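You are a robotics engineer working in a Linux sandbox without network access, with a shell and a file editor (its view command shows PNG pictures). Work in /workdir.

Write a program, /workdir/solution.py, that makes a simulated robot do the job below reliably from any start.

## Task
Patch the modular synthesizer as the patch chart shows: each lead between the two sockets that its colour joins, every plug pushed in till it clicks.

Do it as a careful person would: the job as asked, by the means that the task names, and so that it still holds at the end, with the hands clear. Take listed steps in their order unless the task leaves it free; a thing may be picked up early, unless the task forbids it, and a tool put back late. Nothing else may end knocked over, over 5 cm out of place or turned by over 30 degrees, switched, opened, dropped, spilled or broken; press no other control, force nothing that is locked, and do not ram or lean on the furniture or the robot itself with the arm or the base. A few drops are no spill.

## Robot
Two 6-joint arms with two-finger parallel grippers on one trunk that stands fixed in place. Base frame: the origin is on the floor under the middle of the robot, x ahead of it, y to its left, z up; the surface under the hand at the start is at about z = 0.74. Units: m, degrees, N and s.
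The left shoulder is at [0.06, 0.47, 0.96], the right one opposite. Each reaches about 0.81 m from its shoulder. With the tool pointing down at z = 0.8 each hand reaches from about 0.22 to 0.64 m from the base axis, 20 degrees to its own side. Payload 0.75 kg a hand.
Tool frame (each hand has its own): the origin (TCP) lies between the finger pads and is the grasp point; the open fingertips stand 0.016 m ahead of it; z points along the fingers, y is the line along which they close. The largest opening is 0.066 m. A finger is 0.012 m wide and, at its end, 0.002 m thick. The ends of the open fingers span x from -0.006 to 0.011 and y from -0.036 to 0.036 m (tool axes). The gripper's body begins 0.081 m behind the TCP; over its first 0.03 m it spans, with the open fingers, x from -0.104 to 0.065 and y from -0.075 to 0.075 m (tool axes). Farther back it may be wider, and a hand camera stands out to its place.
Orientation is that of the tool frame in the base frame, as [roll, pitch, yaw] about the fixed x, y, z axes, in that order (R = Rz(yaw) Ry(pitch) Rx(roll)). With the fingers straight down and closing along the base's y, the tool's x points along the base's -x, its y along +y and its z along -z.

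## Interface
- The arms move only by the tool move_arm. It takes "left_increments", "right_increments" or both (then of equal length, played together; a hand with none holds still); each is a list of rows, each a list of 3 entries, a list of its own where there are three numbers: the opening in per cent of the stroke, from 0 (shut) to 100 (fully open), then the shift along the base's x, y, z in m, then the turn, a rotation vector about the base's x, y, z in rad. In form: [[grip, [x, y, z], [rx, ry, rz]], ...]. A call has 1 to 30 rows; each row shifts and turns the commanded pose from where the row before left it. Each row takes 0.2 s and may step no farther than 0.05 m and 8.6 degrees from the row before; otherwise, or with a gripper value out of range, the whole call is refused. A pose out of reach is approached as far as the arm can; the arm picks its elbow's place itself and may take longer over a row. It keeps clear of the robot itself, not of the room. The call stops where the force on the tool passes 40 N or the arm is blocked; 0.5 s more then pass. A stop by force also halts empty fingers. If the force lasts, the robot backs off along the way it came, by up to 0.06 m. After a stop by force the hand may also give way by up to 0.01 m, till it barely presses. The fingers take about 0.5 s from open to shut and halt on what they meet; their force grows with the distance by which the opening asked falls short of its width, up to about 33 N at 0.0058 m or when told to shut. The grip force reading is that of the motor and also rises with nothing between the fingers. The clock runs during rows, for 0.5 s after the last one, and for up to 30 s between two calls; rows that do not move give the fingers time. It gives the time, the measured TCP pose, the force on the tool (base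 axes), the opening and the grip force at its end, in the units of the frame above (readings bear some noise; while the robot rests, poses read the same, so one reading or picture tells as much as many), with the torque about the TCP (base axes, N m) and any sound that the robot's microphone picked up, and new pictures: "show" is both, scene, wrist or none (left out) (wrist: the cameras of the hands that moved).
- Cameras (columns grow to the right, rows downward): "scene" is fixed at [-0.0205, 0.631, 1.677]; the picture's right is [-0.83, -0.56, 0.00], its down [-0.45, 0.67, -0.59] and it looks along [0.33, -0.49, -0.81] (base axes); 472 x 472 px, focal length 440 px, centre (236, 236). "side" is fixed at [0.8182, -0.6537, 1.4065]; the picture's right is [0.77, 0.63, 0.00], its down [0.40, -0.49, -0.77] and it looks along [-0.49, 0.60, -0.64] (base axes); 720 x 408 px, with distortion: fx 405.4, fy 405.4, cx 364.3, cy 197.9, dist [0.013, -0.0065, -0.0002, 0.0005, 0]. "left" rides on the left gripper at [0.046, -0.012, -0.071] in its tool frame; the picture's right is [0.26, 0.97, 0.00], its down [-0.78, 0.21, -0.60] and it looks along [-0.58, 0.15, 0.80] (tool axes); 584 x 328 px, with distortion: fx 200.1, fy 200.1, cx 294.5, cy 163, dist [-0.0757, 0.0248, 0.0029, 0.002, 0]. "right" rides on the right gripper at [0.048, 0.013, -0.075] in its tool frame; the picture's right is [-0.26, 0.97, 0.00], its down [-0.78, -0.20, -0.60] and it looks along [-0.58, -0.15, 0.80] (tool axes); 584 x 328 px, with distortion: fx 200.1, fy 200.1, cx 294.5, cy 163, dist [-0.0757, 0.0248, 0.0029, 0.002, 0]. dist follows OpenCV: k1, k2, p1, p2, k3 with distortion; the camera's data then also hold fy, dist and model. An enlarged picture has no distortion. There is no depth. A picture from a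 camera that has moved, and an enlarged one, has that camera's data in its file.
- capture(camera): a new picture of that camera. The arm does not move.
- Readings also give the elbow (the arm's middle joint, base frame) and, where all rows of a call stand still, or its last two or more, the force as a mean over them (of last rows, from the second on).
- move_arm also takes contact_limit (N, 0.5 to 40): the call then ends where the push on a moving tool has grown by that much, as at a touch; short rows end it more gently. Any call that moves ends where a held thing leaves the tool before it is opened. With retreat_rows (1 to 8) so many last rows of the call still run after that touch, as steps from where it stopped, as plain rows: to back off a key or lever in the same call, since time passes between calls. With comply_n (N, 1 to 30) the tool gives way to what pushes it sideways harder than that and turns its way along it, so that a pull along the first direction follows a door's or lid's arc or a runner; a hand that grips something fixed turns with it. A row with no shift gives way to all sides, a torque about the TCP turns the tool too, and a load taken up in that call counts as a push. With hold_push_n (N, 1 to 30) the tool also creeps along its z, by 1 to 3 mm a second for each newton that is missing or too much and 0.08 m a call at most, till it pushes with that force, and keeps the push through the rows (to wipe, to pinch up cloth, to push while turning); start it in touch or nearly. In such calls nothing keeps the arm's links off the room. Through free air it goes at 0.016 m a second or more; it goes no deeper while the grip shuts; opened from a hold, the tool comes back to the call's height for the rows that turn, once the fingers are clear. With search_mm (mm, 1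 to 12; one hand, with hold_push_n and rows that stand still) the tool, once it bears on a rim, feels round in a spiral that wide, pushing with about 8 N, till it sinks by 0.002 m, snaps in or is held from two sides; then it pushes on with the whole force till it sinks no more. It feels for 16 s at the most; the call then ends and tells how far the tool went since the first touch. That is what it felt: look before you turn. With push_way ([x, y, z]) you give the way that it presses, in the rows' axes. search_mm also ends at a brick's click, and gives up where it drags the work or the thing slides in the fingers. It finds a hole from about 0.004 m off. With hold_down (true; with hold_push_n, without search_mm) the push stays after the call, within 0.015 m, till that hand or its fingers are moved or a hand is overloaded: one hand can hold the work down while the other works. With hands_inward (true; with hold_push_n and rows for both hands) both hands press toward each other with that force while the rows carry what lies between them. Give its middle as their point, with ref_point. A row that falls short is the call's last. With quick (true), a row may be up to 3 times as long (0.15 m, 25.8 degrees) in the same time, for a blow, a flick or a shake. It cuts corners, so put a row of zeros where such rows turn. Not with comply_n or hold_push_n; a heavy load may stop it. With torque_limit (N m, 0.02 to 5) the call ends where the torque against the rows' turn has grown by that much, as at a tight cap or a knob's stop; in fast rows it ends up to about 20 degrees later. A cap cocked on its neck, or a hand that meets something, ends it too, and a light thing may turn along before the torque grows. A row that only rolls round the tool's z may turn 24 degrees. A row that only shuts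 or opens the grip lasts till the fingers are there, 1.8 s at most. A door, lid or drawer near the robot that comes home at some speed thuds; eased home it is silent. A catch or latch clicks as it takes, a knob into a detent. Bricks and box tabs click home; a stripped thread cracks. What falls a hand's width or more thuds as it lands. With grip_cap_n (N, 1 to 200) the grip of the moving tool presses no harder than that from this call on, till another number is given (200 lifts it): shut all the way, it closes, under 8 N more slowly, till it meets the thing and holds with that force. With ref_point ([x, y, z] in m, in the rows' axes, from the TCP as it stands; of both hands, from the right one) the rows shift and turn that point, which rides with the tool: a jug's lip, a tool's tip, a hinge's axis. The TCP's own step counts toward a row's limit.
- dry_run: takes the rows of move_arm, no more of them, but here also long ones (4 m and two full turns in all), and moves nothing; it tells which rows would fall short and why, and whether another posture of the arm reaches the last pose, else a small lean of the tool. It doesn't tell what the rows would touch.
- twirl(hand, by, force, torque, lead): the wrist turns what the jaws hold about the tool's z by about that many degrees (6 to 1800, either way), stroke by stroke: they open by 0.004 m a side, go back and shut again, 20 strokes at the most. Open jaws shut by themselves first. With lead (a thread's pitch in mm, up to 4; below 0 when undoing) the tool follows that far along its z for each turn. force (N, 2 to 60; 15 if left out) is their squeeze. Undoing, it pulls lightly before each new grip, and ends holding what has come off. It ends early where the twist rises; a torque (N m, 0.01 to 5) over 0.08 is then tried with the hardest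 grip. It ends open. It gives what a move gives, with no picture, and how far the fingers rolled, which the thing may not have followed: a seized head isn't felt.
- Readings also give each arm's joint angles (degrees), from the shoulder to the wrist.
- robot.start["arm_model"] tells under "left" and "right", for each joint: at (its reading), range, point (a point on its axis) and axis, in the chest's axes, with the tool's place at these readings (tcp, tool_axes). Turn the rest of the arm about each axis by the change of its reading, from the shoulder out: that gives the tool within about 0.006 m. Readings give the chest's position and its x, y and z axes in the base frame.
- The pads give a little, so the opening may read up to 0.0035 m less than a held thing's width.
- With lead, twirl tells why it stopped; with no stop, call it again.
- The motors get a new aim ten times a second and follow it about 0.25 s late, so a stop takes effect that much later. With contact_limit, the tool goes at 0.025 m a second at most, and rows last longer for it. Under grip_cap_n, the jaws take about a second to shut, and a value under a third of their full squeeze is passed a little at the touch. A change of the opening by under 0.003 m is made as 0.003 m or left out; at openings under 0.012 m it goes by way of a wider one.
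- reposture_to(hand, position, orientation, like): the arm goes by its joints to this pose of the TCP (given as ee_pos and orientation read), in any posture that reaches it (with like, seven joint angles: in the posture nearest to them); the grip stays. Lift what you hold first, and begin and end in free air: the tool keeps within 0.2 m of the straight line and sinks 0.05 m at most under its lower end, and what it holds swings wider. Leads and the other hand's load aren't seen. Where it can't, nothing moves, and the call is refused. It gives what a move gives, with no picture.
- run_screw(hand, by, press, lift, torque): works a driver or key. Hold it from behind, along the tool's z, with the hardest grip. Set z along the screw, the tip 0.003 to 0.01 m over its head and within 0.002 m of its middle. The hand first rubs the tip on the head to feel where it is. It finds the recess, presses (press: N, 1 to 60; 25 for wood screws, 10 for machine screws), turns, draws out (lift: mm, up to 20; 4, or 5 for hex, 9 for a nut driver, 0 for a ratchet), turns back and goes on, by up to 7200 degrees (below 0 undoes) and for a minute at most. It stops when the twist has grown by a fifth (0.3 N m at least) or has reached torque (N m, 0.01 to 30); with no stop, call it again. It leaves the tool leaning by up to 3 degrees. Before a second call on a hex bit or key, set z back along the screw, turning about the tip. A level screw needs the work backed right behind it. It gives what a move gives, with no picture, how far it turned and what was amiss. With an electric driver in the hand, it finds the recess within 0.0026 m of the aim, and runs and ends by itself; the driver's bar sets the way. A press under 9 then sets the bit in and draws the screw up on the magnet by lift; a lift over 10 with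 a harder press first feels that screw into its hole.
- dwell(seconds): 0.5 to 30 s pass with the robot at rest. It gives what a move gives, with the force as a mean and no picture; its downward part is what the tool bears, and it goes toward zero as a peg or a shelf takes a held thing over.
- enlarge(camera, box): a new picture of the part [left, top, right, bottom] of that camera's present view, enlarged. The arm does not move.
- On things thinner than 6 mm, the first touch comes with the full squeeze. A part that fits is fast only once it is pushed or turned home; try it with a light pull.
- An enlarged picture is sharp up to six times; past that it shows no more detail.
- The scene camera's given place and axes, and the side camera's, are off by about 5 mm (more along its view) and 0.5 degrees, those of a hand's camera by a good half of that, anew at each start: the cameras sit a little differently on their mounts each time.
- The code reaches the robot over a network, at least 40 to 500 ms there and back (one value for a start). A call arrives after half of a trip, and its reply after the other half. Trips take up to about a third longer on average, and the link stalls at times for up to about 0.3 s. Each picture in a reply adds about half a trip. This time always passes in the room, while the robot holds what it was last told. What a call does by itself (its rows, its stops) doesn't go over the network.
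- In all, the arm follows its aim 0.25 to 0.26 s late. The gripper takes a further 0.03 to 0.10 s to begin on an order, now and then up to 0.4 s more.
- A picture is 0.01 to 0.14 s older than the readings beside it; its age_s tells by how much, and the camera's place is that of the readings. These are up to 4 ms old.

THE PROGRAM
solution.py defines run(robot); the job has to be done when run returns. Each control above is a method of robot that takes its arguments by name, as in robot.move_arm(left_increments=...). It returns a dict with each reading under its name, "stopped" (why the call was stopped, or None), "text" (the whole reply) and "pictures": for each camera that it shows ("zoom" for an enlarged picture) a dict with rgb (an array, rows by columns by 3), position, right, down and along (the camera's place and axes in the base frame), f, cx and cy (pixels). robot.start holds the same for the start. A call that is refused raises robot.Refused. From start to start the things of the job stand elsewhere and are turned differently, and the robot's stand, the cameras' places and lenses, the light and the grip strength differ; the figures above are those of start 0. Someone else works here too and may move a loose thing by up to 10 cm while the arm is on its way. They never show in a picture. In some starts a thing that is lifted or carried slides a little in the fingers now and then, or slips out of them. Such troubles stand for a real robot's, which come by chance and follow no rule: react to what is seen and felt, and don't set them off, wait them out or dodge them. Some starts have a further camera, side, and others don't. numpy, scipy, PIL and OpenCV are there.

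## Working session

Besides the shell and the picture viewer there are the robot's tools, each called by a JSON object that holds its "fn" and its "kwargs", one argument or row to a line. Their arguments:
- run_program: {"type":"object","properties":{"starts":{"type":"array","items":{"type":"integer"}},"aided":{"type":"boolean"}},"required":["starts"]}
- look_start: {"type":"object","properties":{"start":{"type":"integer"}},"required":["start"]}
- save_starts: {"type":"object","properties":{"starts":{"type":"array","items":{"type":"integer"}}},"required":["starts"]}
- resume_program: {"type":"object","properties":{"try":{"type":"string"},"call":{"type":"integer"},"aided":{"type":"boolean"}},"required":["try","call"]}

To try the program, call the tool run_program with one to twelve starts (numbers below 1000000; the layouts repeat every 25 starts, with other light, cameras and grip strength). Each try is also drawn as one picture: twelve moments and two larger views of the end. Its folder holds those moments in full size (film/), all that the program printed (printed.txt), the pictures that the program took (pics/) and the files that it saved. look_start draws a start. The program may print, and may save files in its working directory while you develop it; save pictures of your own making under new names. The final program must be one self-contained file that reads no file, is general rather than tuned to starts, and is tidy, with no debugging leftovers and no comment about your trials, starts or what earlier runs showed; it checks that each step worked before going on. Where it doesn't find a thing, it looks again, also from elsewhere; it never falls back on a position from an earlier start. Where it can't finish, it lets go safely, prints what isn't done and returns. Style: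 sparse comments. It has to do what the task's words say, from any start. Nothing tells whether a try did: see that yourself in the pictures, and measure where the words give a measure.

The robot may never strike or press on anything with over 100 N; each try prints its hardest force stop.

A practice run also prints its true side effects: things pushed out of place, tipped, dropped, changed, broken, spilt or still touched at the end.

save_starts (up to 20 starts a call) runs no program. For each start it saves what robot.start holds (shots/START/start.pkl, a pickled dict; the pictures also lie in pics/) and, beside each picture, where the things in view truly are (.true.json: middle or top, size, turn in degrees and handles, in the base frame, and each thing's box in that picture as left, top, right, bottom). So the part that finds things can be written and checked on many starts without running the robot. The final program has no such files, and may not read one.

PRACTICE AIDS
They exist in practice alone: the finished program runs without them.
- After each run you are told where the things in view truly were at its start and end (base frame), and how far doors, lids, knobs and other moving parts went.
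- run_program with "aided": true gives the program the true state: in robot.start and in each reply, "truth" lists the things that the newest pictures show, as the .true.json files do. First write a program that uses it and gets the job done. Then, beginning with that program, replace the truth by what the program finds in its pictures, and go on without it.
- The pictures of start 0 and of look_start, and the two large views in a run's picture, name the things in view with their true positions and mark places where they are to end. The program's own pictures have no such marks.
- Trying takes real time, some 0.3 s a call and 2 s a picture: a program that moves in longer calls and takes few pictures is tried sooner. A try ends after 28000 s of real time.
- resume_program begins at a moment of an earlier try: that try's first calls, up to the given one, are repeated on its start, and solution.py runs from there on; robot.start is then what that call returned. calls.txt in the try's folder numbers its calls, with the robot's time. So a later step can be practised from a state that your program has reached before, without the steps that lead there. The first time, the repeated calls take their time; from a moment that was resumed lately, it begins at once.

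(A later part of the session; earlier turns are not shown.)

{"fn": "run_program", "kwargs": {
  "starts": [104,106,107,105,103,121,118,109,116,122,112,124],
  "aided": true
}}

```text
start 104: the program ran to its end; ended at 1182 s after 548 calls; force stops 0; side effects: none; picture: runs/020_start104/film.png
truly, at the start (base frame, m): red synthesizer lead middle [0.423, -0.407, 0.743]; red synthesizer plug middle [0.563, -0.357, 0.747], turned 101.0 degrees; red synthesizer plug middle [0.571, -0.401, 0.747], turned 101.0 degrees; yellow synthesizer lead middle [0.438, 0.31, 0.743]; yellow synthesizer plug middle [0.584, 0.279, 0.747], turned 68.0 degrees; yellow synthesizer plug middle [0.567, 0.239, 0.747], turned 71.0 degrees; blue synthesizer lead middle [0.457, -0.542, 0.743]; blue synthesizer plug middle [0.591, -0.478, 0.747], turned 107.0 degrees; blue synthesizer plug middle [0.604, -0.52, 0.747], turned 107.0 degrees; green synthesizer lead middle [0.374, 0.301, 0.744]; green synthesizer plug middle [0.502, 0.373, 0.748], turned 106.0 degrees; green synthesizer plug middle [0.52, 0.334, 0.747], turned 108.0 degrees; orange synthesizer lead middle [0.494, 0.094, 0.743]; orange synthesizer plug middle [0.639, 0.079, 0.747], turned 82.0 degrees; orange synthesizer plug middle [0.633, 0.035, 0.747], turned 82.0 degrees; modular envelope knob middle [0.496, -0.161, 0.807], turned to -0.0 degrees (shut -135.0, open 135.0)
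truly, at the end (base frame, m): red synthesizer lead middle [0.395, 0.006, 0.841]; red synthesizer plug middle [0.459, 0.038, 0.809], turned 5.0 degrees; red synthesizer plug middle [0.457, -0.028, 0.808], turned -170.0 degrees; yellow synthesizer lead middle [0.365, -0.041, 0.838]; yellow synthesizer plug middle [0.413, 0.039, 0.808], turned 86.0 degrees; yellow synthesizer plug middle [0.455, -0.16, 0.808], turned 5.0 degrees; blue synthesizer lead middle [0.371, -0.119, 0.826]; blue synthesizer plug middle [0.456, -0.094, 0.808], turned -180.0 degrees; blue synthesizer plug middle [0.365, -0.026, 0.808], turned 74.0 degrees; green synthesizer lead middle [0.387, -0.16, 0.828]; green synthesizer plug middle [0.453, -0.226, 0.809], turned 36.0 degrees; green synthesizer plug middle [0.364, -0.092, 0.808], turned -166.0 degrees; orange synthesizer lead middle [0.406, -0.249, 0.85]; orange synthesizer plug middle [0.409, -0.16, 0.811], turned -44.0 degrees; orange synthesizer plug middle [0.407, -0.225, 0.808], turned -144.0 degrees; modular amplifier knob middle [0.494, -0.227, 0.807], turned to -0.0 degrees (shut -135.0, open 135.0)
truly, parts that move: modular envelope knob turns from -135 (shut) to 135 (open) degrees: -0 at the start, -0 to -0 on the way, -0 at the end; modular amplifier knob turns from -135 (shut) to 135 (open) degrees: -0 at the start, -0 to -0 on the way, -0 at the end; modular keys knob turns from -135 (shut) to 135 (open) degrees: -0 at the start, -0 to -0 on the way, -0 at the end; modular oscillator knob turns from -135 (shut) to 135 (open) degrees: -0 at the start, -0 to -0 on the way, -0 at the end; modular filter knob turns from -135 (shut) to 135 (open) degrees: -0 at the start, -0 to -0 on the way, 0 at the end
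All leads are patched.
time 1181.6

start 106: the program ran to its end; ended at 1811 s after 854 calls; force stops 2, the hardest at 40 N; side effects: none; picture: runs/020_start106/film.png
truly, at the start (base frame, m): red synthesizer lead middle [0.3, -0.117, 0.743]; red synthesizer plug middle [0.445, -0.148, 0.747], turned 69.0 degrees; red synthesizer plug middle [0.429, -0.189, 0.747], turned 69.0 degrees; yellow synthesizer lead middle [0.401, 0.402, 0.743]; yellow synthesizer plug middle [0.529, 0.477, 0.747], turned 112.0 degrees; yellow synthesizer plug middle [0.546, 0.436, 0.747], turned 112.0 degrees; blue synthesizer lead middle [0.481, -0.075, 0.743]; blue synthesizer plug middle [0.621, -0.124, 0.747], turned 63.0 degrees; blue synthesizer plug middle [0.601, -0.163, 0.747], turned 63.0 degrees; green synthesizer lead middle [0.406, 0.649, 0.743]; green synthesizer plug middle [0.552, 0.621, 0.747], turned 70.0 degrees; green synthesizer plug middle [0.537, 0.579, 0.747], turned 70.0 degrees; orange synthesizer lead middle [0.3, 0.361, 0.744]; orange synthesizer plug middle [0.449, 0.368, 0.748], turned 86.0 degrees; orange synthesizer plug middle [0.444, 0.324, 0.747], turned 84.0 degrees; modular keys knob middle [0.532, 0.244, 0.807], turned to -0.0 degrees (shut -135.0, open 135.0)
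truly, at the end (base frame, m): red synthesizer lead middle [0.474, 0.15, 0.842]; red synthesizer plug middle [0.493, 0.232, 0.808], turned 27.0 degrees; red synthesizer plug middle [0.506, 0.168, 0.808], turned -139.0 degrees; yellow synthesizer lead middle [0.445, 0.127, 0.831]; yellow synthesizer plug middle [0.448, 0.223, 0.808], turned 110.0 degrees; yellow synthesizer plug middle [0.534, 0.039, 0.808], turned -6.0 degrees; blue synthesizer lead middle [0.476, -0.027, 0.795]; blue synthesizer plug middle [0.523, -0.152, 0.748], turned 34.0 degrees; blue synthesizer plug middle [0.52, 0.103, 0.808], turned -180.0 degrees; green synthesizer lead middle [0.52, 0.103, 0.85]; green synthesizer plug middle [0.548, -0.026, 0.808], turned 94.0 degrees; green synthesizer plug middle [0.43, 0.084, 0.808], turned 1.0 degrees; orange synthesizer lead middle [0.537, 0.07, 0.854]; orange synthesizer plug middle [0.503, -0.035, 0.808], turned 79.0 degrees; orange synthesizer plug middle [0.489, 0.029, 0.808], turned -44.0 degrees; modular keys knob middle [0.533, 0.241, 0.807], turned to 0.0 degrees (shut -135.0, open 135.0)
truly, parts that move: modular keys knob turns from -135 (shut) to 135 (open) degrees: -0 at the start, -0 to -0 on the way, 0 at the end; modular oscillator knob turns from -135 (shut) to 135 (open) degrees: -0 at the start, -0 to -0 on the way, 0 at the end; modular envelope knob turns from -135 (shut) to 135 (open) degrees: -0 at the start, -0 to -0 on the way, 0 at the end; modular amplifier knob turns from -135 (shut) to 135 (open) degrees: -0 at the start, -0 to -0 on the way, 0 at the end; modular filter knob turns from -135 (shut) to 135 (open) degrees: 0 at the start, 0 to 0 on the way, 0 at the end
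sed on as the right hand holds it
blue lead: the right arm fell short: stopped in row 30 (right hand): the arm was blocked; the commanded pose is now the measured one
blue lead: the right arm fell short: stopped in row 30 (right hand): the arm was blocked; the commanded pose is now the measured one
blue lead: the right arm fell short: stopped in row 7 (right hand): the held thing left the tool; the commanded pose is now the measured one
blue lead: the right hand missed the plug
orange lead: the left hand missed the plug
blue lead: the right arm fell short: stopped in row 9 (right hand): the held thing left the tool; the commanded pose is now the measured one
blue lead: the right arm fell short: stopped in row 9 (right hand): the held thing left the tool; the commanded pose is now the measured one
blue lead: the right arm fell short: stopped in row 7 (right hand): the held thing left the tool; the commanded pose is now the measured one
blue lead: the right arm fell short: stopped in row 8 (right hand): the held thing left the tool; the commanded pose is now the measured one
blue lead: the right arm fell short: stopped in row 8 (right hand): the held thing left the tool; the commanded pose is now the measured one
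blue lead: the right arm fell short: stopped in row 9 (right hand): the held thing left the tool; the commanded pose is now the measured one
blue lead: the left arm fell short: stopped in row 12 (left hand): the held thing left the tool; the commanded pose is now the measured one
blue lead: the right arm fell short: stopped in row 9 (right hand): the force on the tool passed its limit at 40 N (the readings are from after the stop); the commanded pose is now the measured one
blue lead: the right arm fell short: stopped in row 11 (right hand): the held thing left the tool; the commanded pose is now the measured one
blue lead: the blue plug is not where it was
blue lead: the right arm fell short: stopped in row 10 (right hand): the arm was blocked; the commanded pose is now the measured one
blue lead: the right arm fell short: stopped in row 13 (right hand): the held thing left the tool; the commanded pose is now the measured one
green lead: the plug does not stand in its socket
green lead: the green plug is not where it was
green lead: the green plug is not where it was
green lead: the green plug is not where it was
green lead: the green plug is not where it was
green lead: the green plug is not where it was
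Not patched: red, green, blue.
time 1810.3

start 107: the program ran to its end; ended at 1468 s after 709 calls; force stops 4, the hardest at 40 N; side effects: none; picture: runs/020_start107/film.png
truly, at the start (base frame, m): red synthesizer lead middle [0.56, -0.203, 0.743]; red synthesizer plug middle [0.7, -0.25, 0.747], turned 63.0 degrees; red synthesizer plug middle [0.68, -0.29, 0.747], turned 63.0 degrees; yellow synthesizer lead middle [0.54, 0.215, 0.745]; yellow synthesizer plug middle [0.657, 0.302, 0.747], turned 114.0 degrees; yellow synthesizer plug middle [0.675, 0.261, 0.747], turned 114.0 degrees; blue synthesizer lead middle [0.319, -0.336, 0.742]; blue synthesizer plug middle [0.455, -0.395, 0.747], turned 59.0 degrees; blue synthesizer plug middle [0.432, -0.432, 0.747], turned 59.0 degrees; green synthesizer lead middle [0.372, 0.435, 0.743]; green synthesizer plug middle [0.521, 0.438, 0.747], turned 83.0 degrees; green synthesizer plug middle [0.515, 0.394, 0.747], turned 83.0 degrees; orange synthesizer lead middle [0.345, 0.312, 0.743]; orange synthesizer plug middle [0.474, 0.239, 0.747], turned 52.0 degrees; orange synthesizer plug middle [0.447, 0.204, 0.747], turned 52.0 degrees; modular amplifier knob middle [0.525, -0.192, 0.807], turned to -0.0 degrees (shut -135.0, open 135.0)
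truly, at the end (base frame, m): red synthesizer lead middle [0.465, -0.297, 0.757]; red synthesizer plug middle [0.517, -0.422, 0.748], turned 98.0 degrees; red synthesizer plug middle [0.434, -0.279, 0.748], turned -35.0 degrees; yellow synthesizer lead middle [0.426, 0.004, 0.827]; yellow synthesizer plug middle [0.505, 0.074, 0.808], turned 156.0 degrees; yellow synthesizer plug middle [0.468, -0.126, 0.808], turned -13.0 degrees; blue synthesizer lead middle [0.536, -0.046, 0.85]; blue synthesizer plug middle [0.436, 0.031, 0.808], turned -99.0 degrees; blue synthesizer plug middle [0.494, -0.066, 0.808], turned 132.0 degrees; green synthesizer lead middle [0.472, -0.087, 0.916]; green synthesizer plug middle [0.41, -0.029, 0.808], turned -10.0 degrees; green synthesizer plug middle [0.442, -0.187, 0.808], turned -109.0 degrees; orange synthesizer lead middle [0.454, -0.071, 0.872]; orange synthesizer plug middle [0.4, -0.169, 0.808], turned 94.0 degrees; orange synthesizer plug middle [0.426, -0.108, 0.809], turned 3.0 degrees; modular amplifier knob middle [0.479, -0.203, 0.807], turned to -0.0 degrees (shut -135.0, open 135.0)
truly, parts that move: modular amplifier knob turns from -135 (shut) to 135 (open) degrees: -0 at the start, -0 to -0 on the way, -0 at the end; modular oscillator knob turns from -135 (shut) to 135 (open) degrees: -0 at the start, -0 to -0 on the way, -0 at the end; modular envelope knob turns from -135 (shut) to 135 (open) degrees: -0 at the start, -0 to -0 on the way, -0 at the end; modular keys knob turns from -135 (shut) to 135 (open) degrees: -0 at the start, -0 to -0 on the way, -0 at the end; modular filter knob turns from -135 (shut) to 135 (open) degrees: -0 at the start, -0 to -0 on the way, -0 at the end
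e right arm fell short: stopped in row 17 (right hand): the force on the tool passed its limit at 40 N (the readings are from after the stop); the commanded pose is now the measured one
red lead: the plug cannot be passed on as the right hand holds it
red lead: the right arm fell short: stopped in row 27 (right hand): the force on the tool passed its limit at 40 N (the readings are from after the stop); the commanded pose is now the measured one
red lead: the right arm fell short: stopped in row 30 (right hand): the held thing left the tool; the commanded pose is now the measured one
red lead: the right arm fell short: stopped in row 15 (right hand): the force on the tool passed its limit at 40 N (the readings are from after the stop); the commanded pose is now the measured one
red lead: the right hand missed the plug
yellow lead: the plug cannot be passed on as the left hand holds it
green lead: the left hand missed the plug
green lead: the left hand missed the plug
green lead: the left hand missed the plug
green lead: the left hand missed the plug
green lead: the left hand missed the plug
green lead: the left hand missed the plug
red lead: the right hand has lost its grip on the plug
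red lead: the right arm fell short: stopped in row 5 (right hand): the held thing left the tool; the commanded pose is now the measured one
red lead: the right arm fell short: stopped in row 30 (right hand): the held thing left the tool; the commanded pose is now the measured one
red lead: no free way for the right arm
red lead: the right arm fell short: stopped in row 5 (right hand): the held thing left the tool; the commanded pose is now the measured one
red lead: no free way for the right arm
red lead: the right arm fell short: stopped in row 5 (right hand): the held thing left the tool; the commanded pose is now the measured one
red lead: no free way for the right arm
red lead: the right arm fell short: stopped in row 5 (right hand): the held thing left the tool; the commanded pose is now the measured one
red lead: no free way for the right arm
red lead: the right arm fell short: stopped in row 5 (right hand): the held thing left the tool; the commanded pose is now the measured one
red lead: the right arm fell short: stopped in row 27 (right hand): the force on the tool passed its limit at 40 N (the readings are from after the stop); the commanded pose is now the measured one
red lead: the plug cannot be passed on as the right hand holds it
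Not patched: red.
time 1467.7

start 105: the program ran to its end; ended at 1933 s after 778 calls; force stops 6, the hardest at 40 N; side effects: none; picture: runs/020_start105/film.png
truly, at the start (base frame, m): red synthesizer lead middle [0.441, -0.269, 0.743]; red synthesizer plug middle [0.589, -0.256, 0.747], turned 87.0 degrees; red synthesizer plug middle [0.586, -0.3, 0.747], turned 87.0 degrees; yellow synthesizer lead middle [0.534, 0.315, 0.743]; yellow synthesizer plug middle [0.666, 0.336, 0.747], turned 112.0 degrees; yellow synthesizer plug middle [0.682, 0.295, 0.747], turned 112.0 degrees; blue synthesizer lead middle [0.511, -0.397, 0.743]; blue synthesizer plug middle [0.657, -0.367, 0.747], turned 93.0 degrees; blue synthesizer plug middle [0.659, -0.411, 0.747], turned 93.0 degrees; green synthesizer lead middle [0.398, 0.481, 0.743]; green synthesizer plug middle [0.543, 0.515, 0.747], turned 95.0 degrees; green synthesizer plug middle [0.547, 0.471, 0.747], turned 95.0 degrees; orange synthesizer lead middle [0.442, 0.187, 0.743]; orange synthesizer plug middle [0.551, 0.288, 0.747], turned 124.0 degrees; orange synthesizer plug middle [0.576, 0.251, 0.747], turned 124.0 degrees; modular keys knob middle [0.536, 0.13, 0.807], turned to -0.0 degrees (shut -135.0, open 135.0)
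truly, at the end (base frame, m): red synthesizer lead middle [0.377, 0.088, 0.843]; red synthesizer plug middle [0.418, 0.144, 0.808], turned 4.0 degrees; red synthesizer plug middle [0.447, 0.085, 0.808], turned -144.0 degrees; yellow synthesizer lead middle [0.409, 0.094, 0.844]; yellow synthesizer plug middle [0.504, -0.035, 0.808], turned 62.0 degrees; yellow synthesizer plug middle [0.376, 0.124, 0.808], turned -26.0 degrees; blue synthesizer lead middle [0.418, -0.039, 0.834]; blue synthesizer plug middle [0.364, 0.045, 0.808], turned -62.0 degrees; blue synthesizer plug middle [0.475, 0.025, 0.808], turned 129.0 degrees; green synthesizer lead middle [0.488, 0.024, 0.844]; green synthesizer plug middle [0.532, -0.094, 0.808], turned 63.0 degrees; green synthesizer plug middle [0.392, -0.015, 0.808], turned -19.0 degrees; orange synthesizer lead middle [0.522, -0.03, 0.894]; orange synthesizer plug middle [0.462, -0.054, 0.808], turned -64.0 degrees; orange synthesizer plug middle [0.491, -0.114, 0.808], turned -141.0 degrees; modular keys knob middle [0.455, 0.162, 0.807], turned to 0.0 degrees (shut -135.0, open 135.0)
truly, parts that move: modular keys knob turns from -135 (shut) to 135 (open) degrees: -0 at the start, -0 to -0 on the way, 0 at the end; modular oscillator knob turns from -135 (shut) to 135 (open) degrees: -0 at the start, -0 to -0 on the way, 0 at the end; modular envelope knob turns from -135 (shut) to 135 (open) degrees: -0 at the start, -0 to -0 on the way, 0 at the end; modular amplifier knob turns from -135 (shut) to 135 (open) degrees: -0 at the start, -0 to -0 on the way, 0 at the end; modular filter knob turns from -135 (shut) to 135 (open) degrees: -0 at the start, -0 to -0 on the way, -0 at the end
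yellow lead: the left arm fell short: stopped in row 11 (left hand): the force on the tool passed its limit at 40 N (the readings are from after the stop); the commanded pose is now the measured one
yellow lead: the left arm fell short: stopped in row 9 (left hand): the force on the tool passed its limit at 40 N (the readings are from after the stop); the commanded pose is now the measured one
yellow lead: the left arm fell short: stopped in row 9 (left hand): the force on the tool passed its limit at 40 N (the readings are from after the stop); the commanded pose is now the measured one
yellow lead: the left hand missed the plug
yellow lead: the left arm fell short: stopped in row 11 (left hand): the force on the tool passed its limit at 40 N (the readings are from after the stop); the commanded pose is now the measured one
yellow lead: the left arm fell short: stopped in row 9 (left hand): the force on the tool passed its limit at 40 N (the readings are from after the stop); the commanded pose is now the measured one
yellow lead: the left arm fell short: stopped in row 10 (left hand): the force on the tool passed its limit at 40 N (the readings are from after the stop); the commanded pose is now the measured one
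Stopped: a cable is caught on the right hand.
All leads are patched.
time 1931.7

start 103: the program ran to its end; ended at 1213 s after 564 calls; force stops 0; side effects: none; picture: runs/020_start103/film.png
truly, at the start (base frame, m): red synthesizer lead middle [0.337, -0.286, 0.743]; red synthesizer plug middle [0.485, -0.305, 0.747], turned 74.0 degrees; red synthesizer plug middle [0.472, -0.347, 0.747], turned 74.0 degrees; yellow synthesizer lead middle [0.313, 0.333, 0.744]; yellow synthesizer plug middle [0.461, 0.35, 0.747], turned 88.0 degrees; yellow synthesizer plug middle [0.459, 0.306, 0.747], turned 88.0 degrees; blue synthesizer lead middle [0.303, -0.461, 0.743]; blue synthesizer plug middle [0.448, -0.429, 0.747], turned 94.0 degrees; blue synthesizer plug middle [0.451, -0.472, 0.747], turned 94.0 degrees; green synthesizer lead middle [0.407, 0.313, 0.743]; green synthesizer plug middle [0.552, 0.344, 0.747], turned 94.0 degrees; green synthesizer plug middle [0.555, 0.3, 0.747], turned 94.0 degrees; orange synthesizer lead middle [0.34, 0.23, 0.743]; orange synthesizer plug middle [0.485, 0.199, 0.747], turned 69.0 degrees; orange synthesizer plug middle [0.47, 0.158, 0.747], turned 69.0 degrees; modular envelope knob middle [0.494, -0.132, 0.807], turned to -0.0 degrees (shut -135.0, open 135.0)
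truly, at the end (base frame, m): red synthesizer lead middle [0.351, 0.01, 0.832]; red synthesizer plug middle [0.41, 0.052, 0.808], turned -17.0 degrees; red synthesizer plug middle [0.422, -0.013, 0.808], turned -160.0 degrees; yellow synthesizer lead middle [0.367, -0.01, 0.843]; yellow synthesizer plug middle [0.365, 0.043, 0.808], turned 100.0 degrees; yellow synthesizer plug middle [0.448, -0.142, 0.808], turned -28.0 degrees; blue synthesizer lead middle [0.347, -0.11, 0.837]; blue synthesizer plug middle [0.332, -0.03, 0.808], turned -32.0 degrees; blue synthesizer plug middle [0.435, -0.077, 0.808], turned -168.0 degrees; green synthesizer lead middle [0.358, -0.194, 0.824]; green synthesizer plug middle [0.345, -0.095, 0.808], turned -39.0 degrees; green synthesizer plug middle [0.461, -0.207, 0.808], turned 106.0 degrees; orange synthesizer lead middle [0.439, -0.113, 0.862]; orange synthesizer plug middle [0.403, -0.151, 0.808], turned -50.0 degrees; orange synthesizer plug middle [0.416, -0.216, 0.808], turned 155.0 degrees; modular amplifier knob middle [0.501, -0.199, 0.807], turned to 0.0 degrees (shut -135.0, open 135.0)
truly, parts that move: modular envelope knob turns from -135 (shut) to 135 (open) degrees: -0 at the start, -0 to -0 on the way, 0 at the end; modular amplifier knob turns from -135 (shut) to 135 (open) degrees: -0 at the start, -0 to -0 on the way, 0 at the end; modular keys knob turns from -135 (shut) to 135 (open) degrees: -0 at the start, -0 to -0 on the way, 0 at the end; modular oscillator knob turns from -135 (shut) to 135 (open) degrees: -0 at the start, -0 to -0 on the way, 0 at the end; modular filter knob turns from -135 (shut) to 135 (open) degrees: -0 at the start, -0 to -0 on the way, 0 at the end
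yellow lead: the plug did not click
All leads are patched.
time 1213.1

start 121: the program ran to its end; ended at 1364 s after 614 calls; force stops 0; side effects: none; picture: runs/020_start121/film.png
truly, at the start (base frame, m): red synthesizer lead middle [0.415, -0.371, 0.743]; red synthesizer plug middle [0.561, -0.349, 0.747], turned 90.0 degrees; red synthesizer plug middle [0.562, -0.393, 0.747], turned 90.0 degrees; yellow synthesizer lead middle [0.365, 0.203, 0.743]; yellow synthesizer plug middle [0.498, 0.265, 0.747], turned 107.0 degrees; yellow synthesizer plug middle [0.512, 0.224, 0.747], turned 100.0 degrees; blue synthesizer lead middle [0.393, -0.438, 0.743]; blue synthesizer plug middle [0.541, -0.449, 0.747], turned 77.0 degrees; blue synthesizer plug middle [0.531, -0.492, 0.747], turned 77.0 degrees; green synthesizer lead middle [0.48, 0.387, 0.743]; green synthesizer plug middle [0.624, 0.35, 0.747], turned 67.0 degrees; green synthesizer plug middle [0.607, 0.309, 0.747], turned 67.0 degrees; orange synthesizer lead middle [0.385, 0.121, 0.746]; orange synthesizer plug middle [0.528, 0.157, 0.747], turned -77.0 degrees; orange synthesizer plug middle [0.528, 0.106, 0.747], turned -101.0 degrees; modular keys knob middle [0.447, 0.05, 0.807], turned to -0.0 degrees (shut -135.0, open 135.0)
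truly, at the end (base frame, m): red synthesizer lead middle [0.399, -0.077, 0.848]; red synthesizer plug middle [0.408, 0.035, 0.808], turned -134.0 degrees; red synthesizer plug middle [0.432, -0.027, 0.808], turned 126.0 degrees; yellow synthesizer lead middle [0.358, -0.069, 0.842]; yellow synthesizer plug middle [0.479, -0.15, 0.808], turned -34.0 degrees; yellow synthesizer plug middle [0.365, 0.018, 0.808], turned -165.0 degrees; blue synthesizer lead middle [0.371, -0.135, 0.826]; blue synthesizer plug middle [0.456, -0.088, 0.808], turned -178.0 degrees; blue synthesizer plug middle [0.346, -0.06, 0.808], turned 91.0 degrees; green synthesizer lead middle [0.412, -0.229, 0.832]; green synthesizer plug middle [0.503, -0.211, 0.808], turned -29.0 degrees; green synthesizer plug middle [0.37, -0.121, 0.808], turned 144.0 degrees; orange synthesizer lead middle [0.502, -0.138, 0.86]; orange synthesizer plug middle [0.437, -0.166, 0.808], turned 134.0 degrees; orange synthesizer plug middle [0.46, -0.228, 0.808], turned -158.0 degrees; modular amplifier knob middle [0.541, -0.197, 0.807], turned to -0.0 degrees (shut -135.0, open 135.0)
truly, parts that move: modular keys knob turns from -135 (shut) to 135 (open) degrees: -0 at the start, -0 to -0 on the way, -0 at the end; modular amplifier knob turns from -135 (shut) to 135 (open) degrees: -0 at the start, -0 to -0 on the way, -0 at the end; modular oscillator knob turns from -135 (shut) to 135 (open) degrees: -0 at the start, -0 to -0 on the way, -0 at the end; modular envelope knob turns from -135 (shut) to 135 (open) degrees: -0 at the start, -0 to -0 on the way, -0 at the end; modular filter knob turns from -135 (shut) to 135 (open) degrees: -0 at the start, -0 to -0 on the way, 0 at the end
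green lead: the plug has slipped in the fingers
All leads are patched.
time 1363.7

start 118: the program ran to its end; ended at 1605 s after 724 calls; force stops 0; side effects: none; picture: runs/020_start118/film.png
truly, at the start (base frame, m): red synthesizer lead middle [0.339, -0.255, 0.743]; red synthesizer plug middle [0.485, -0.231, 0.747], turned 91.0 degrees; red synthesizer plug middle [0.486, -0.275, 0.747], turned 91.0 degrees; yellow synthesizer lead middle [0.286, 0.355, 0.743]; yellow synthesizer plug middle [0.432, 0.377, 0.747], turned 90.0 degrees; yellow synthesizer plug middle [0.433, 0.333, 0.747], turned 90.0 degrees; blue synthesizer lead middle [0.351, -0.441, 0.743]; blue synthesizer plug middle [0.48, -0.367, 0.747], turned 111.0 degrees; blue synthesizer plug middle [0.496, -0.408, 0.747], turned 111.0 degrees; green synthesizer lead middle [0.519, 0.318, 0.743]; green synthesizer plug middle [0.619, 0.429, 0.747], turned 129.0 degrees; green synthesizer plug middle [0.645, 0.394, 0.747], turned 129.0 degrees; orange synthesizer lead middle [0.416, 0.227, 0.744]; orange synthesizer plug middle [0.555, 0.281, 0.748], turned 104.0 degrees; orange synthesizer plug middle [0.564, 0.236, 0.747], turned 102.0 degrees; modular synthesizer middle [0.505, 0.008, 0.771], turned -103.0 degrees
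truly, at the end (base frame, m): red synthesizer lead middle [0.517, 0.031, 0.841]; red synthesizer plug middle [0.557, 0.131, 0.809], turned 13.0 degrees; red synthesizer plug middle [0.542, 0.067, 0.808], turned -157.0 degrees; yellow synthesizer lead middle [0.575, 0.07, 0.835]; yellow synthesizer plug middle [0.512, -0.062, 0.808], turned -27.0 degrees; yellow synthesizer plug middle [0.512, 0.142, 0.808], turned 170.0 degrees; blue synthesizer lead middle [0.445, -0.009, 0.828]; blue synthesizer plug middle [0.527, 0.003, 0.808], turned -167.0 degrees; blue synthesizer plug middle [0.452, 0.088, 0.808], turned 95.0 degrees; green synthesizer lead middle [0.54, -0.018, 0.84]; green synthesizer plug middle [0.437, 0.024, 0.809], turned -22.0 degrees; green synthesizer plug middle [0.496, -0.126, 0.808], turned -67.0 degrees; orange synthesizer lead middle [0.51, -0.009, 0.858]; orange synthesizer plug middle [0.452, -0.115, 0.808], turned 44.0 degrees; orange synthesizer plug middle [0.467, -0.051, 0.808], turned -25.0 degrees; modular amplifier knob middle [0.536, -0.135, 0.807], turned to -0.0 degrees (shut -135.0, open 135.0)
truly, parts that move: modular amplifier knob turns from -135 (shut) to 135 (open) degrees: -0 at the start, -0 to -0 on the way, -0 at the end; modular oscillator knob turns from -135 (shut) to 135 (open) degrees: -0 at the start, -0 to -0 on the way, -0 at the end; modular envelope knob turns from -135 (shut) to 135 (open) degrees: -0 at the start, -0 to -0 on the way, -0 at the end; modular keys knob turns from -135 (shut) to 135 (open) degrees: -0 at the start, -0 to -0 on the way, -0 at the end; modular filter knob turns from -135 (shut) to 135 (open) degrees: -0 at the start, -0 to -0 on the way, -0 at the end
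green lead: the green plug is not where it was
green lead: the green plug is not where it was
green lead: the green plug is not where it was
green lead: the green plug is not where it was
green lead: the green plug is not where it was
green lead: the green plug is not where it was
green lead: the green plug is not where it was
green lead: the green plug is not where it was
green lead: the green plug is not where it was
green lead: the green plug is not where it was
green lead: the green plug is not where it was
green lead: the green plug is not where it was
Not patched: green.
time 1604.4

start 109: the program ran to its end; ended at 1232 s after 523 calls; force stops 0; side effects: none; picture: runs/020_start109/film.png
truly, at the start (base frame, m): red synthesizer lead middle [0.387, -0.366, 0.743]; red synthesizer plug middle [0.529, -0.325, 0.747], turned 97.0 degrees; red synthesizer plug middle [0.535, -0.369, 0.747], turned 97.0 degrees; yellow synthesizer lead middle [0.301, 0.335, 0.743]; yellow synthesizer plug middle [0.438, 0.277, 0.747], turned 58.0 degrees; yellow synthesizer plug middle [0.413, 0.238, 0.748], turned 60.0 degrees; blue synthesizer lead middle [0.423, -0.529, 0.743]; blue synthesizer plug middle [0.557, -0.466, 0.747], turned 107.0 degrees; blue synthesizer plug middle [0.57, -0.508, 0.747], turned 107.0 degrees; green synthesizer lead middle [0.341, 0.469, 0.743]; green synthesizer plug middle [0.479, 0.416, 0.747], turned 61.0 degrees; green synthesizer plug middle [0.458, 0.378, 0.747], turned 61.0 degrees; orange synthesizer lead middle [0.415, 0.242, 0.743]; orange synthesizer plug middle [0.56, 0.216, 0.747], turned 71.0 degrees; orange synthesizer plug middle [0.548, 0.173, 0.747], turned 71.0 degrees; modular keys knob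 middle [0.573, 0.03, 0.807], turned to -0.0 degrees (shut -135.0, open 135.0)
truly, at the end (base frame, m): red synthesizer lead middle [0.468, -0.043, 0.847]; red synthesizer plug middle [0.538, -0.04, 0.808], turned -66.0 degrees; red synthesizer plug middle [0.532, 0.026, 0.808], turned -163.0 degrees; yellow synthesizer lead middle [0.478, -0.034, 0.863]; yellow synthesizer plug middle [0.487, 0.022, 0.809], turned 80.0 degrees; yellow synthesizer plug middle [0.549, -0.171, 0.808], turned -15.0 degrees; blue synthesizer lead middle [0.494, -0.133, 0.829]; blue synthesizer plug middle [0.446, -0.047, 0.808], turned -173.0 degrees; blue synthesizer plug middle [0.543, -0.105, 0.808], turned 128.0 degrees; green synthesizer lead middle [0.548, -0.107, 0.861]; green synthesizer plug middle [0.554, -0.237, 0.808], turned 76.0 degrees; green synthesizer plug middle [0.452, -0.113, 0.808], turned -1.0 degrees; orange synthesizer lead middle [0.551, -0.138, 0.871]; orange synthesizer plug middle [0.508, -0.241, 0.808], turned 79.0 degrees; orange synthesizer plug middle [0.503, -0.175, 0.808], turned -14.0 degrees; modular amplifier knob middle [0.595, -0.233, 0.807], turned to -0.0 degrees (shut -135.0, open 135.0)
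truly, parts that move: modular keys knob turns from -135 (shut) to 135 (open) degrees: -0 at the start, -0 to -0 on the way, -0 at the end; modular amplifier knob turns from -135 (shut) to 135 (open) degrees: -0 at the start, -0 to -0 on the way, -0 at the end; modular oscillator knob turns from -135 (shut) to 135 (open) degrees: -0 at the start, -0 to -0 on the way, -0 at the end; modular envelope knob turns from -135 (shut) to 135 (open) degrees: -0 at the start, -0 to -0 on the way, -0 at the end; modular filter knob turns from -135 (shut) to 135 (open) degrees: -0 at the start, -0 to -0 on the way, -0 at the end
All leads are patched.
time 1231.3

start 116: the program ran to its end; ended at 1131 s after 564 calls; force stops 0; side effects: none; picture: runs/020_start116/film.png
truly, at the start (base frame, m): red synthesizer lead middle [0.466, -0.267, 0.743]; red synthesizer plug middle [0.589, -0.182, 0.747], turned 118.0 degrees; red synthesizer plug middle [0.605, -0.22, 0.747], turned 112.0 degrees; yellow synthesizer lead middle [0.324, 0.317, 0.742]; yellow synthesizer plug middle [0.434, 0.417, 0.747], turned 124.0 degrees; yellow synthesizer plug middle [0.458, 0.38, 0.747], turned 124.0 degrees; blue synthesizer lead middle [0.499, -0.307, 0.744]; blue synthesizer plug middle [0.652, -0.295, 0.747], turned 91.0 degrees; blue synthesizer plug middle [0.638, -0.337, 0.747], turned 92.0 degrees; green synthesizer lead middle [0.493, 0.549, 0.743]; green synthesizer plug middle [0.635, 0.506, 0.747], turned 65.0 degrees; green synthesizer plug middle [0.617, 0.466, 0.747], turned 65.0 degrees; orange synthesizer lead middle [0.465, 0.367, 0.748]; orange synthesizer plug middle [0.611, 0.364, 0.747], turned 81.0 degrees; orange synthesizer plug middle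 [0.604, 0.32, 0.747], turned 81.0 degrees; modular amplifier knob middle [0.603, -0.065, 0.807], turned to -0.0 degrees (shut -135.0, open 135.0)
truly, at the end (base frame, m): red synthesizer lead middle [0.616, 0.14, 0.824]; red synthesizer plug middle [0.546, 0.196, 0.808], turned -149.0 degrees; red synthesizer plug middle [0.55, 0.13, 0.808], turned -156.0 degrees; yellow synthesizer lead middle [0.512, 0.113, 0.843]; yellow synthesizer plug middle [0.558, -0.002, 0.808], turned -21.0 degrees; yellow synthesizer plug middle [0.5, 0.193, 0.808], turned -46.0 degrees; blue synthesizer lead middle [0.464, 0.057, 0.841]; blue synthesizer plug middle [0.458, 0.124, 0.809], turned 20.0 degrees; blue synthesizer plug middle [0.554, 0.064, 0.808], turned -145.0 degrees; green synthesizer lead middle [0.565, 0.053, 0.839]; green synthesizer plug middle [0.563, -0.067, 0.808], turned 85.0 degrees; green synthesizer plug middle [0.462, 0.058, 0.808], turned -100.0 degrees; orange synthesizer lead middle [0.557, 0.034, 0.86]; orange synthesizer plug middle [0.516, -0.071, 0.808], turned 90.0 degrees; orange synthesizer plug middle [0.512, -0.005, 0.808], turned -15.0 degrees; modular keys knob middle [0.586, 0.199, 0.807], turned to -0.0 degrees (shut -135.0, open 135.0)
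truly, parts that move: modular amplifier knob turns from -135 (shut) to 135 (open) degrees: -0 at the start, -0 to -0 on the way, -0 at the end; modular keys knob turns from -135 (shut) to 135 (open) degrees: -0 at the start, -0 to -0 on the way, -0 at the end; modular oscillator knob turns from -135 (shut) to 135 (open) degrees: -0 at the start, -0 to -0 on the way, -0 at the end; modular envelope knob turns from -135 (shut) to 135 (open) degrees: -0 at the start, -0 to -0 on the way, -0 at the end; modular filter knob turns from -135 (shut) to 135 (open) degrees: -0 at the start, -0 to -0 on the way, -0 at the end
green lead: the left hand missed the plug
green lead: the plug has slipped in the fingers
All leads are patched.
time 1131.3

start 122: the program ran to its end; ended at 1040 s after 500 calls; force stops 0; side effects: none; picture: runs/020_start122/film.png
truly, at the start (base frame, m): red synthesizer lead middle [0.356, -0.297, 0.744]; red synthesizer plug middle [0.5, -0.251, 0.747], turned 98.0 degrees; red synthesizer plug middle [0.5, -0.292, 0.747], turned 102.0 degrees; yellow synthesizer lead middle [0.304, 0.247, 0.743]; yellow synthesizer plug middle [0.406, 0.355, 0.747], turned 128.0 degrees; yellow synthesizer plug middle [0.433, 0.321, 0.747], turned 128.0 degrees; blue synthesizer lead middle [0.411, -0.36, 0.744]; blue synthesizer plug middle [0.554, -0.363, 0.747], turned 81.0 degrees; blue synthesizer plug middle [0.558, -0.41, 0.747], turned 79.0 degrees; green synthesizer lead middle [0.441, 0.465, 0.743]; green synthesizer plug middle [0.59, 0.47, 0.747], turned 84.0 degrees; green synthesizer plug middle [0.585, 0.426, 0.747], turned 84.0 degrees; orange synthesizer lead middle [0.398, 0.316, 0.747]; orange synthesizer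 plug middle [0.544, 0.31, 0.747], turned 78.0 degrees; orange synthesizer plug middle [0.535, 0.266, 0.747], turned 78.0 degrees; modular synthesizer middle [0.479, 0.01, 0.771], turned -97.0 degrees
truly, at the end (base frame, m): red synthesizer lead middle [0.465, 0.063, 0.867]; red synthesizer plug middle [0.517, 0.138, 0.808], turned 27.0 degrees; red synthesizer plug middle [0.509, 0.073, 0.808], turned -162.0 degrees; yellow synthesizer lead middle [0.544, 0.078, 0.837]; yellow synthesizer plug middle [0.493, -0.058, 0.808], turned -21.0 degrees; yellow synthesizer plug middle [0.471, 0.144, 0.808], turned 175.0 degrees; blue synthesizer lead middle [0.416, 0.025, 0.833]; blue synthesizer plug middle [0.418, 0.084, 0.808], turned 74.0 degrees; blue synthesizer plug middle [0.501, 0.007, 0.808], turned -174.0 degrees; green synthesizer lead middle [0.502, 0.004, 0.866]; green synthesizer plug middle [0.485, -0.124, 0.808], turned 83.0 degrees; green synthesizer plug middle [0.409, 0.018, 0.808], turned -8.0 degrees; orange synthesizer lead middle [0.402, -0.057, 0.912]; orange synthesizer plug middle [0.447, -0.053, 0.808], turned 4.0 degrees; orange synthesizer plug middle [0.439, -0.118, 0.808], turned 169.0 degrees; modular amplifier knob middle [0.525, -0.129, 0.807], turned to -0.0 degrees (shut -135.0, open 135.0)
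truly, parts that move: modular amplifier knob turns from -135 (shut) to 135 (open) degrees: -0 at the start, -0 to -0 on the way, -0 at the end; modular oscillator knob turns from -135 (shut) to 135 (open) degrees: -0 at the start, -0 to -0 on the way, -0 at the end; modular keys knob turns from -135 (shut) to 135 (open) degrees: -0 at the start, -0 to -0 on the way, -0 at the end; modular envelope knob turns from -135 (shut) to 135 (open) degrees: -0 at the start, -0 to -0 on the way, -0 at the end; modular filter knob turns from -135 (shut) to 135 (open) degrees: -0 at the start, -0 to -0 on the way, -0 at the end
All leads are patched.
time 1039.5

start 112: the program ran to its end; ended at 878 s after 375 calls; force stops 0; side effects: none; picture: runs/020_start112/film.png
truly, at the start (base frame, m): red synthesizer lead middle [0.385, -0.245, 0.745]; red synthesizer plug middle [0.526, -0.199, 0.747], turned 100.0 degrees; red synthesizer plug middle [0.533, -0.241, 0.747], turned 94.0 degrees; yellow synthesizer lead middle [0.522, 0.392, 0.743]; yellow synthesizer plug middle [0.66, 0.441, 0.747], turned 105.0 degrees; yellow synthesizer plug middle [0.672, 0.398, 0.747], turned 99.0 degrees; blue synthesizer lead middle [0.387, -0.282, 0.743]; blue synthesizer plug middle [0.531, -0.315, 0.747], turned 74.0 degrees; blue synthesizer plug middle [0.517, -0.355, 0.747], turned 70.0 degrees; green synthesizer lead middle [0.418, 0.426, 0.743]; green synthesizer plug middle [0.539, 0.518, 0.747], turned 125.0 degrees; green synthesizer plug middle [0.55, 0.485, 0.747], turned 120.0 degrees; orange synthesizer lead middle [0.358, 0.304, 0.743]; orange synthesizer plug middle [0.504, 0.327, 0.747], turned 90.0 degrees; orange synthesizer plug middle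 [0.505, 0.283, 0.747], turned 90.0 degrees; modular amplifier knob middle [0.554, -0.083, 0.807], turned to -0.0 degrees (shut -135.0, open 135.0)
truly, at the end (base frame, m): red synthesizer lead middle [0.584, 0.099, 0.839]; red synthesizer plug middle [0.523, 0.117, 0.808], turned -39.0 degrees; red synthesizer plug middle [0.527, 0.183, 0.809], turned 114.0 degrees; yellow synthesizer lead middle [0.478, 0.108, 0.844]; yellow synthesizer plug middle [0.516, -0.015, 0.808], turned 42.0 degrees; yellow synthesizer plug middle [0.481, 0.185, 0.808], turned -73.0 degrees; blue synthesizer lead middle [0.433, 0.052, 0.829]; blue synthesizer plug middle [0.431, 0.122, 0.808], turned 15.0 degrees; blue synthesizer plug middle [0.52, 0.051, 0.808], turned -152.0 degrees; green synthesizer lead middle [0.384, 0.18, 0.789]; green synthesizer plug middle [0.477, 0.358, 0.748], turned 152.0 degrees; green synthesizer plug middle [0.428, 0.056, 0.811], turned -7.0 degrees; orange synthesizer lead middle [0.358, 0.304, 0.743]; orange synthesizer plug middle [0.504, 0.327, 0.748], turned 92.0 degrees; orange synthesizer plug middle [0.505, 0.283, 0.747], turned 90.0 degrees; modular keys knob middle [0.568, 0.18, 0.807], turned to 0.0 degrees (shut -135.0, open 135.0)
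truly, parts that move: modular amplifier knob turns from -135 (shut) to 135 (open) degrees: -0 at the start, -0 to -0 on the way, 0 at the end; modular keys knob turns from -135 (shut) to 135 (open) degrees: -0 at the start, -0 to -0 on the way, 0 at the end; modular oscillator knob turns from -135 (shut) to 135 (open) degrees: -0 at the start, -0 to -0 on the way, 0 at the end; modular envelope knob turns from -135 (shut) to 135 (open) degrees: -0 at the start, -0 to -0 on the way, 0 at the end; modular filter knob turns from -135 (shut) to 135 (open) degrees: -0 at the start, -0 to -0 on the way, -0 at the end
Stopped: a cable is caught on the right hand.
Not patched: orange, green.
time 877.3

start 124: the program ran to its end; ended at 1060 s after 478 calls; force stops 0; side effects: none; picture: runs/020_start124/film.png
truly, at the start (base frame, m): red synthesizer lead middle [0.38, -0.39, 0.744]; red synthesizer plug middle [0.513, -0.324, 0.747], turned 109.0 degrees; red synthesizer plug middle [0.526, -0.366, 0.747], turned 106.0 degrees; yellow synthesizer lead middle [0.466, 0.236, 0.743]; yellow synthesizer plug middle [0.595, 0.269, 0.747], turned 117.0 degrees; yellow synthesizer plug middle [0.615, 0.23, 0.747], turned 117.0 degrees; blue synthesizer lead middle [0.282, -0.403, 0.743]; blue synthesizer plug middle [0.427, -0.436, 0.748], turned 73.0 degrees; blue synthesizer plug middle [0.411, -0.477, 0.747], turned 68.0 degrees; green synthesizer lead middle [0.326, 0.351, 0.743]; green synthesizer plug middle [0.46, 0.415, 0.747], turned 107.0 degrees; green synthesizer plug middle [0.473, 0.374, 0.747], turned 107.0 degrees; orange synthesizer lead middle [0.352, 0.194, 0.743]; orange synthesizer plug middle [0.498, 0.215, 0.747],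 turned 90.0 degrees; orange synthesizer plug middle [0.498, 0.171, 0.747], turned 90.0 degrees; modular keys knob middle [0.516, 0.037, 0.807], turned to -0.0 degrees (shut -135.0, open 135.0)
truly, at the end (base frame, m): red synthesizer lead middle [0.512, -0.062, 0.85]; red synthesizer plug middle [0.476, 0.04, 0.809], turned -120.0 degrees; red synthesizer plug middle [0.47, -0.025, 0.808], turned 13.0 degrees; yellow synthesizer lead middle [0.422, -0.013, 0.848]; yellow synthesizer plug middle [0.458, -0.157, 0.809], turned 62.0 degrees; yellow synthesizer plug middle [0.43, 0.045, 0.808], turned -77.0 degrees; blue synthesizer lead middle [0.387, -0.12, 0.834]; blue synthesizer plug middle [0.378, -0.017, 0.808], turned -83.0 degrees; blue synthesizer plug middle [0.464, -0.091, 0.808], turned 130.0 degrees; green synthesizer lead middle [0.371, -0.182, 0.881]; green synthesizer plug middle [0.372, -0.083, 0.808], turned 15.0 degrees; green synthesizer plug middle [0.452, -0.222, 0.808], turned -159.0 degrees; orange synthesizer lead middle [0.345, -0.177, 0.9]; orange synthesizer plug middle [0.412, -0.153, 0.808], turned 7.0 degrees; orange synthesizer plug middle [0.406, -0.218, 0.808], turned -166.0 degrees; modular amplifier knob middle [0.493, -0.226, 0.807], turned to -0.0 degrees (shut -135.0, open 135.0)
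truly, parts that move: modular keys knob turns from -135 (shut) to 135 (open) degrees: -0 at the start, -0 to -0 on the way, -0 at the end; modular amplifier knob turns from -135 (shut) to 135 (open) degrees: -0 at the start, -0 to -0 on the way, -0 at the end; modular oscillator knob turns from -135 (shut) to 135 (open) degrees: -0 at the start, -0 to -0 on the way, -0 at the end; modular envelope knob turns from -135 (shut) to 135 (open) degrees: -0 at the start, -0 to -0 on the way, -0 at the end; modular filter knob turns from -135 (shut) to 135 (open) degrees: -0 at the start, -0 to -0 on the way, 0 at the end
All leads are patched.
time 1059.5
```

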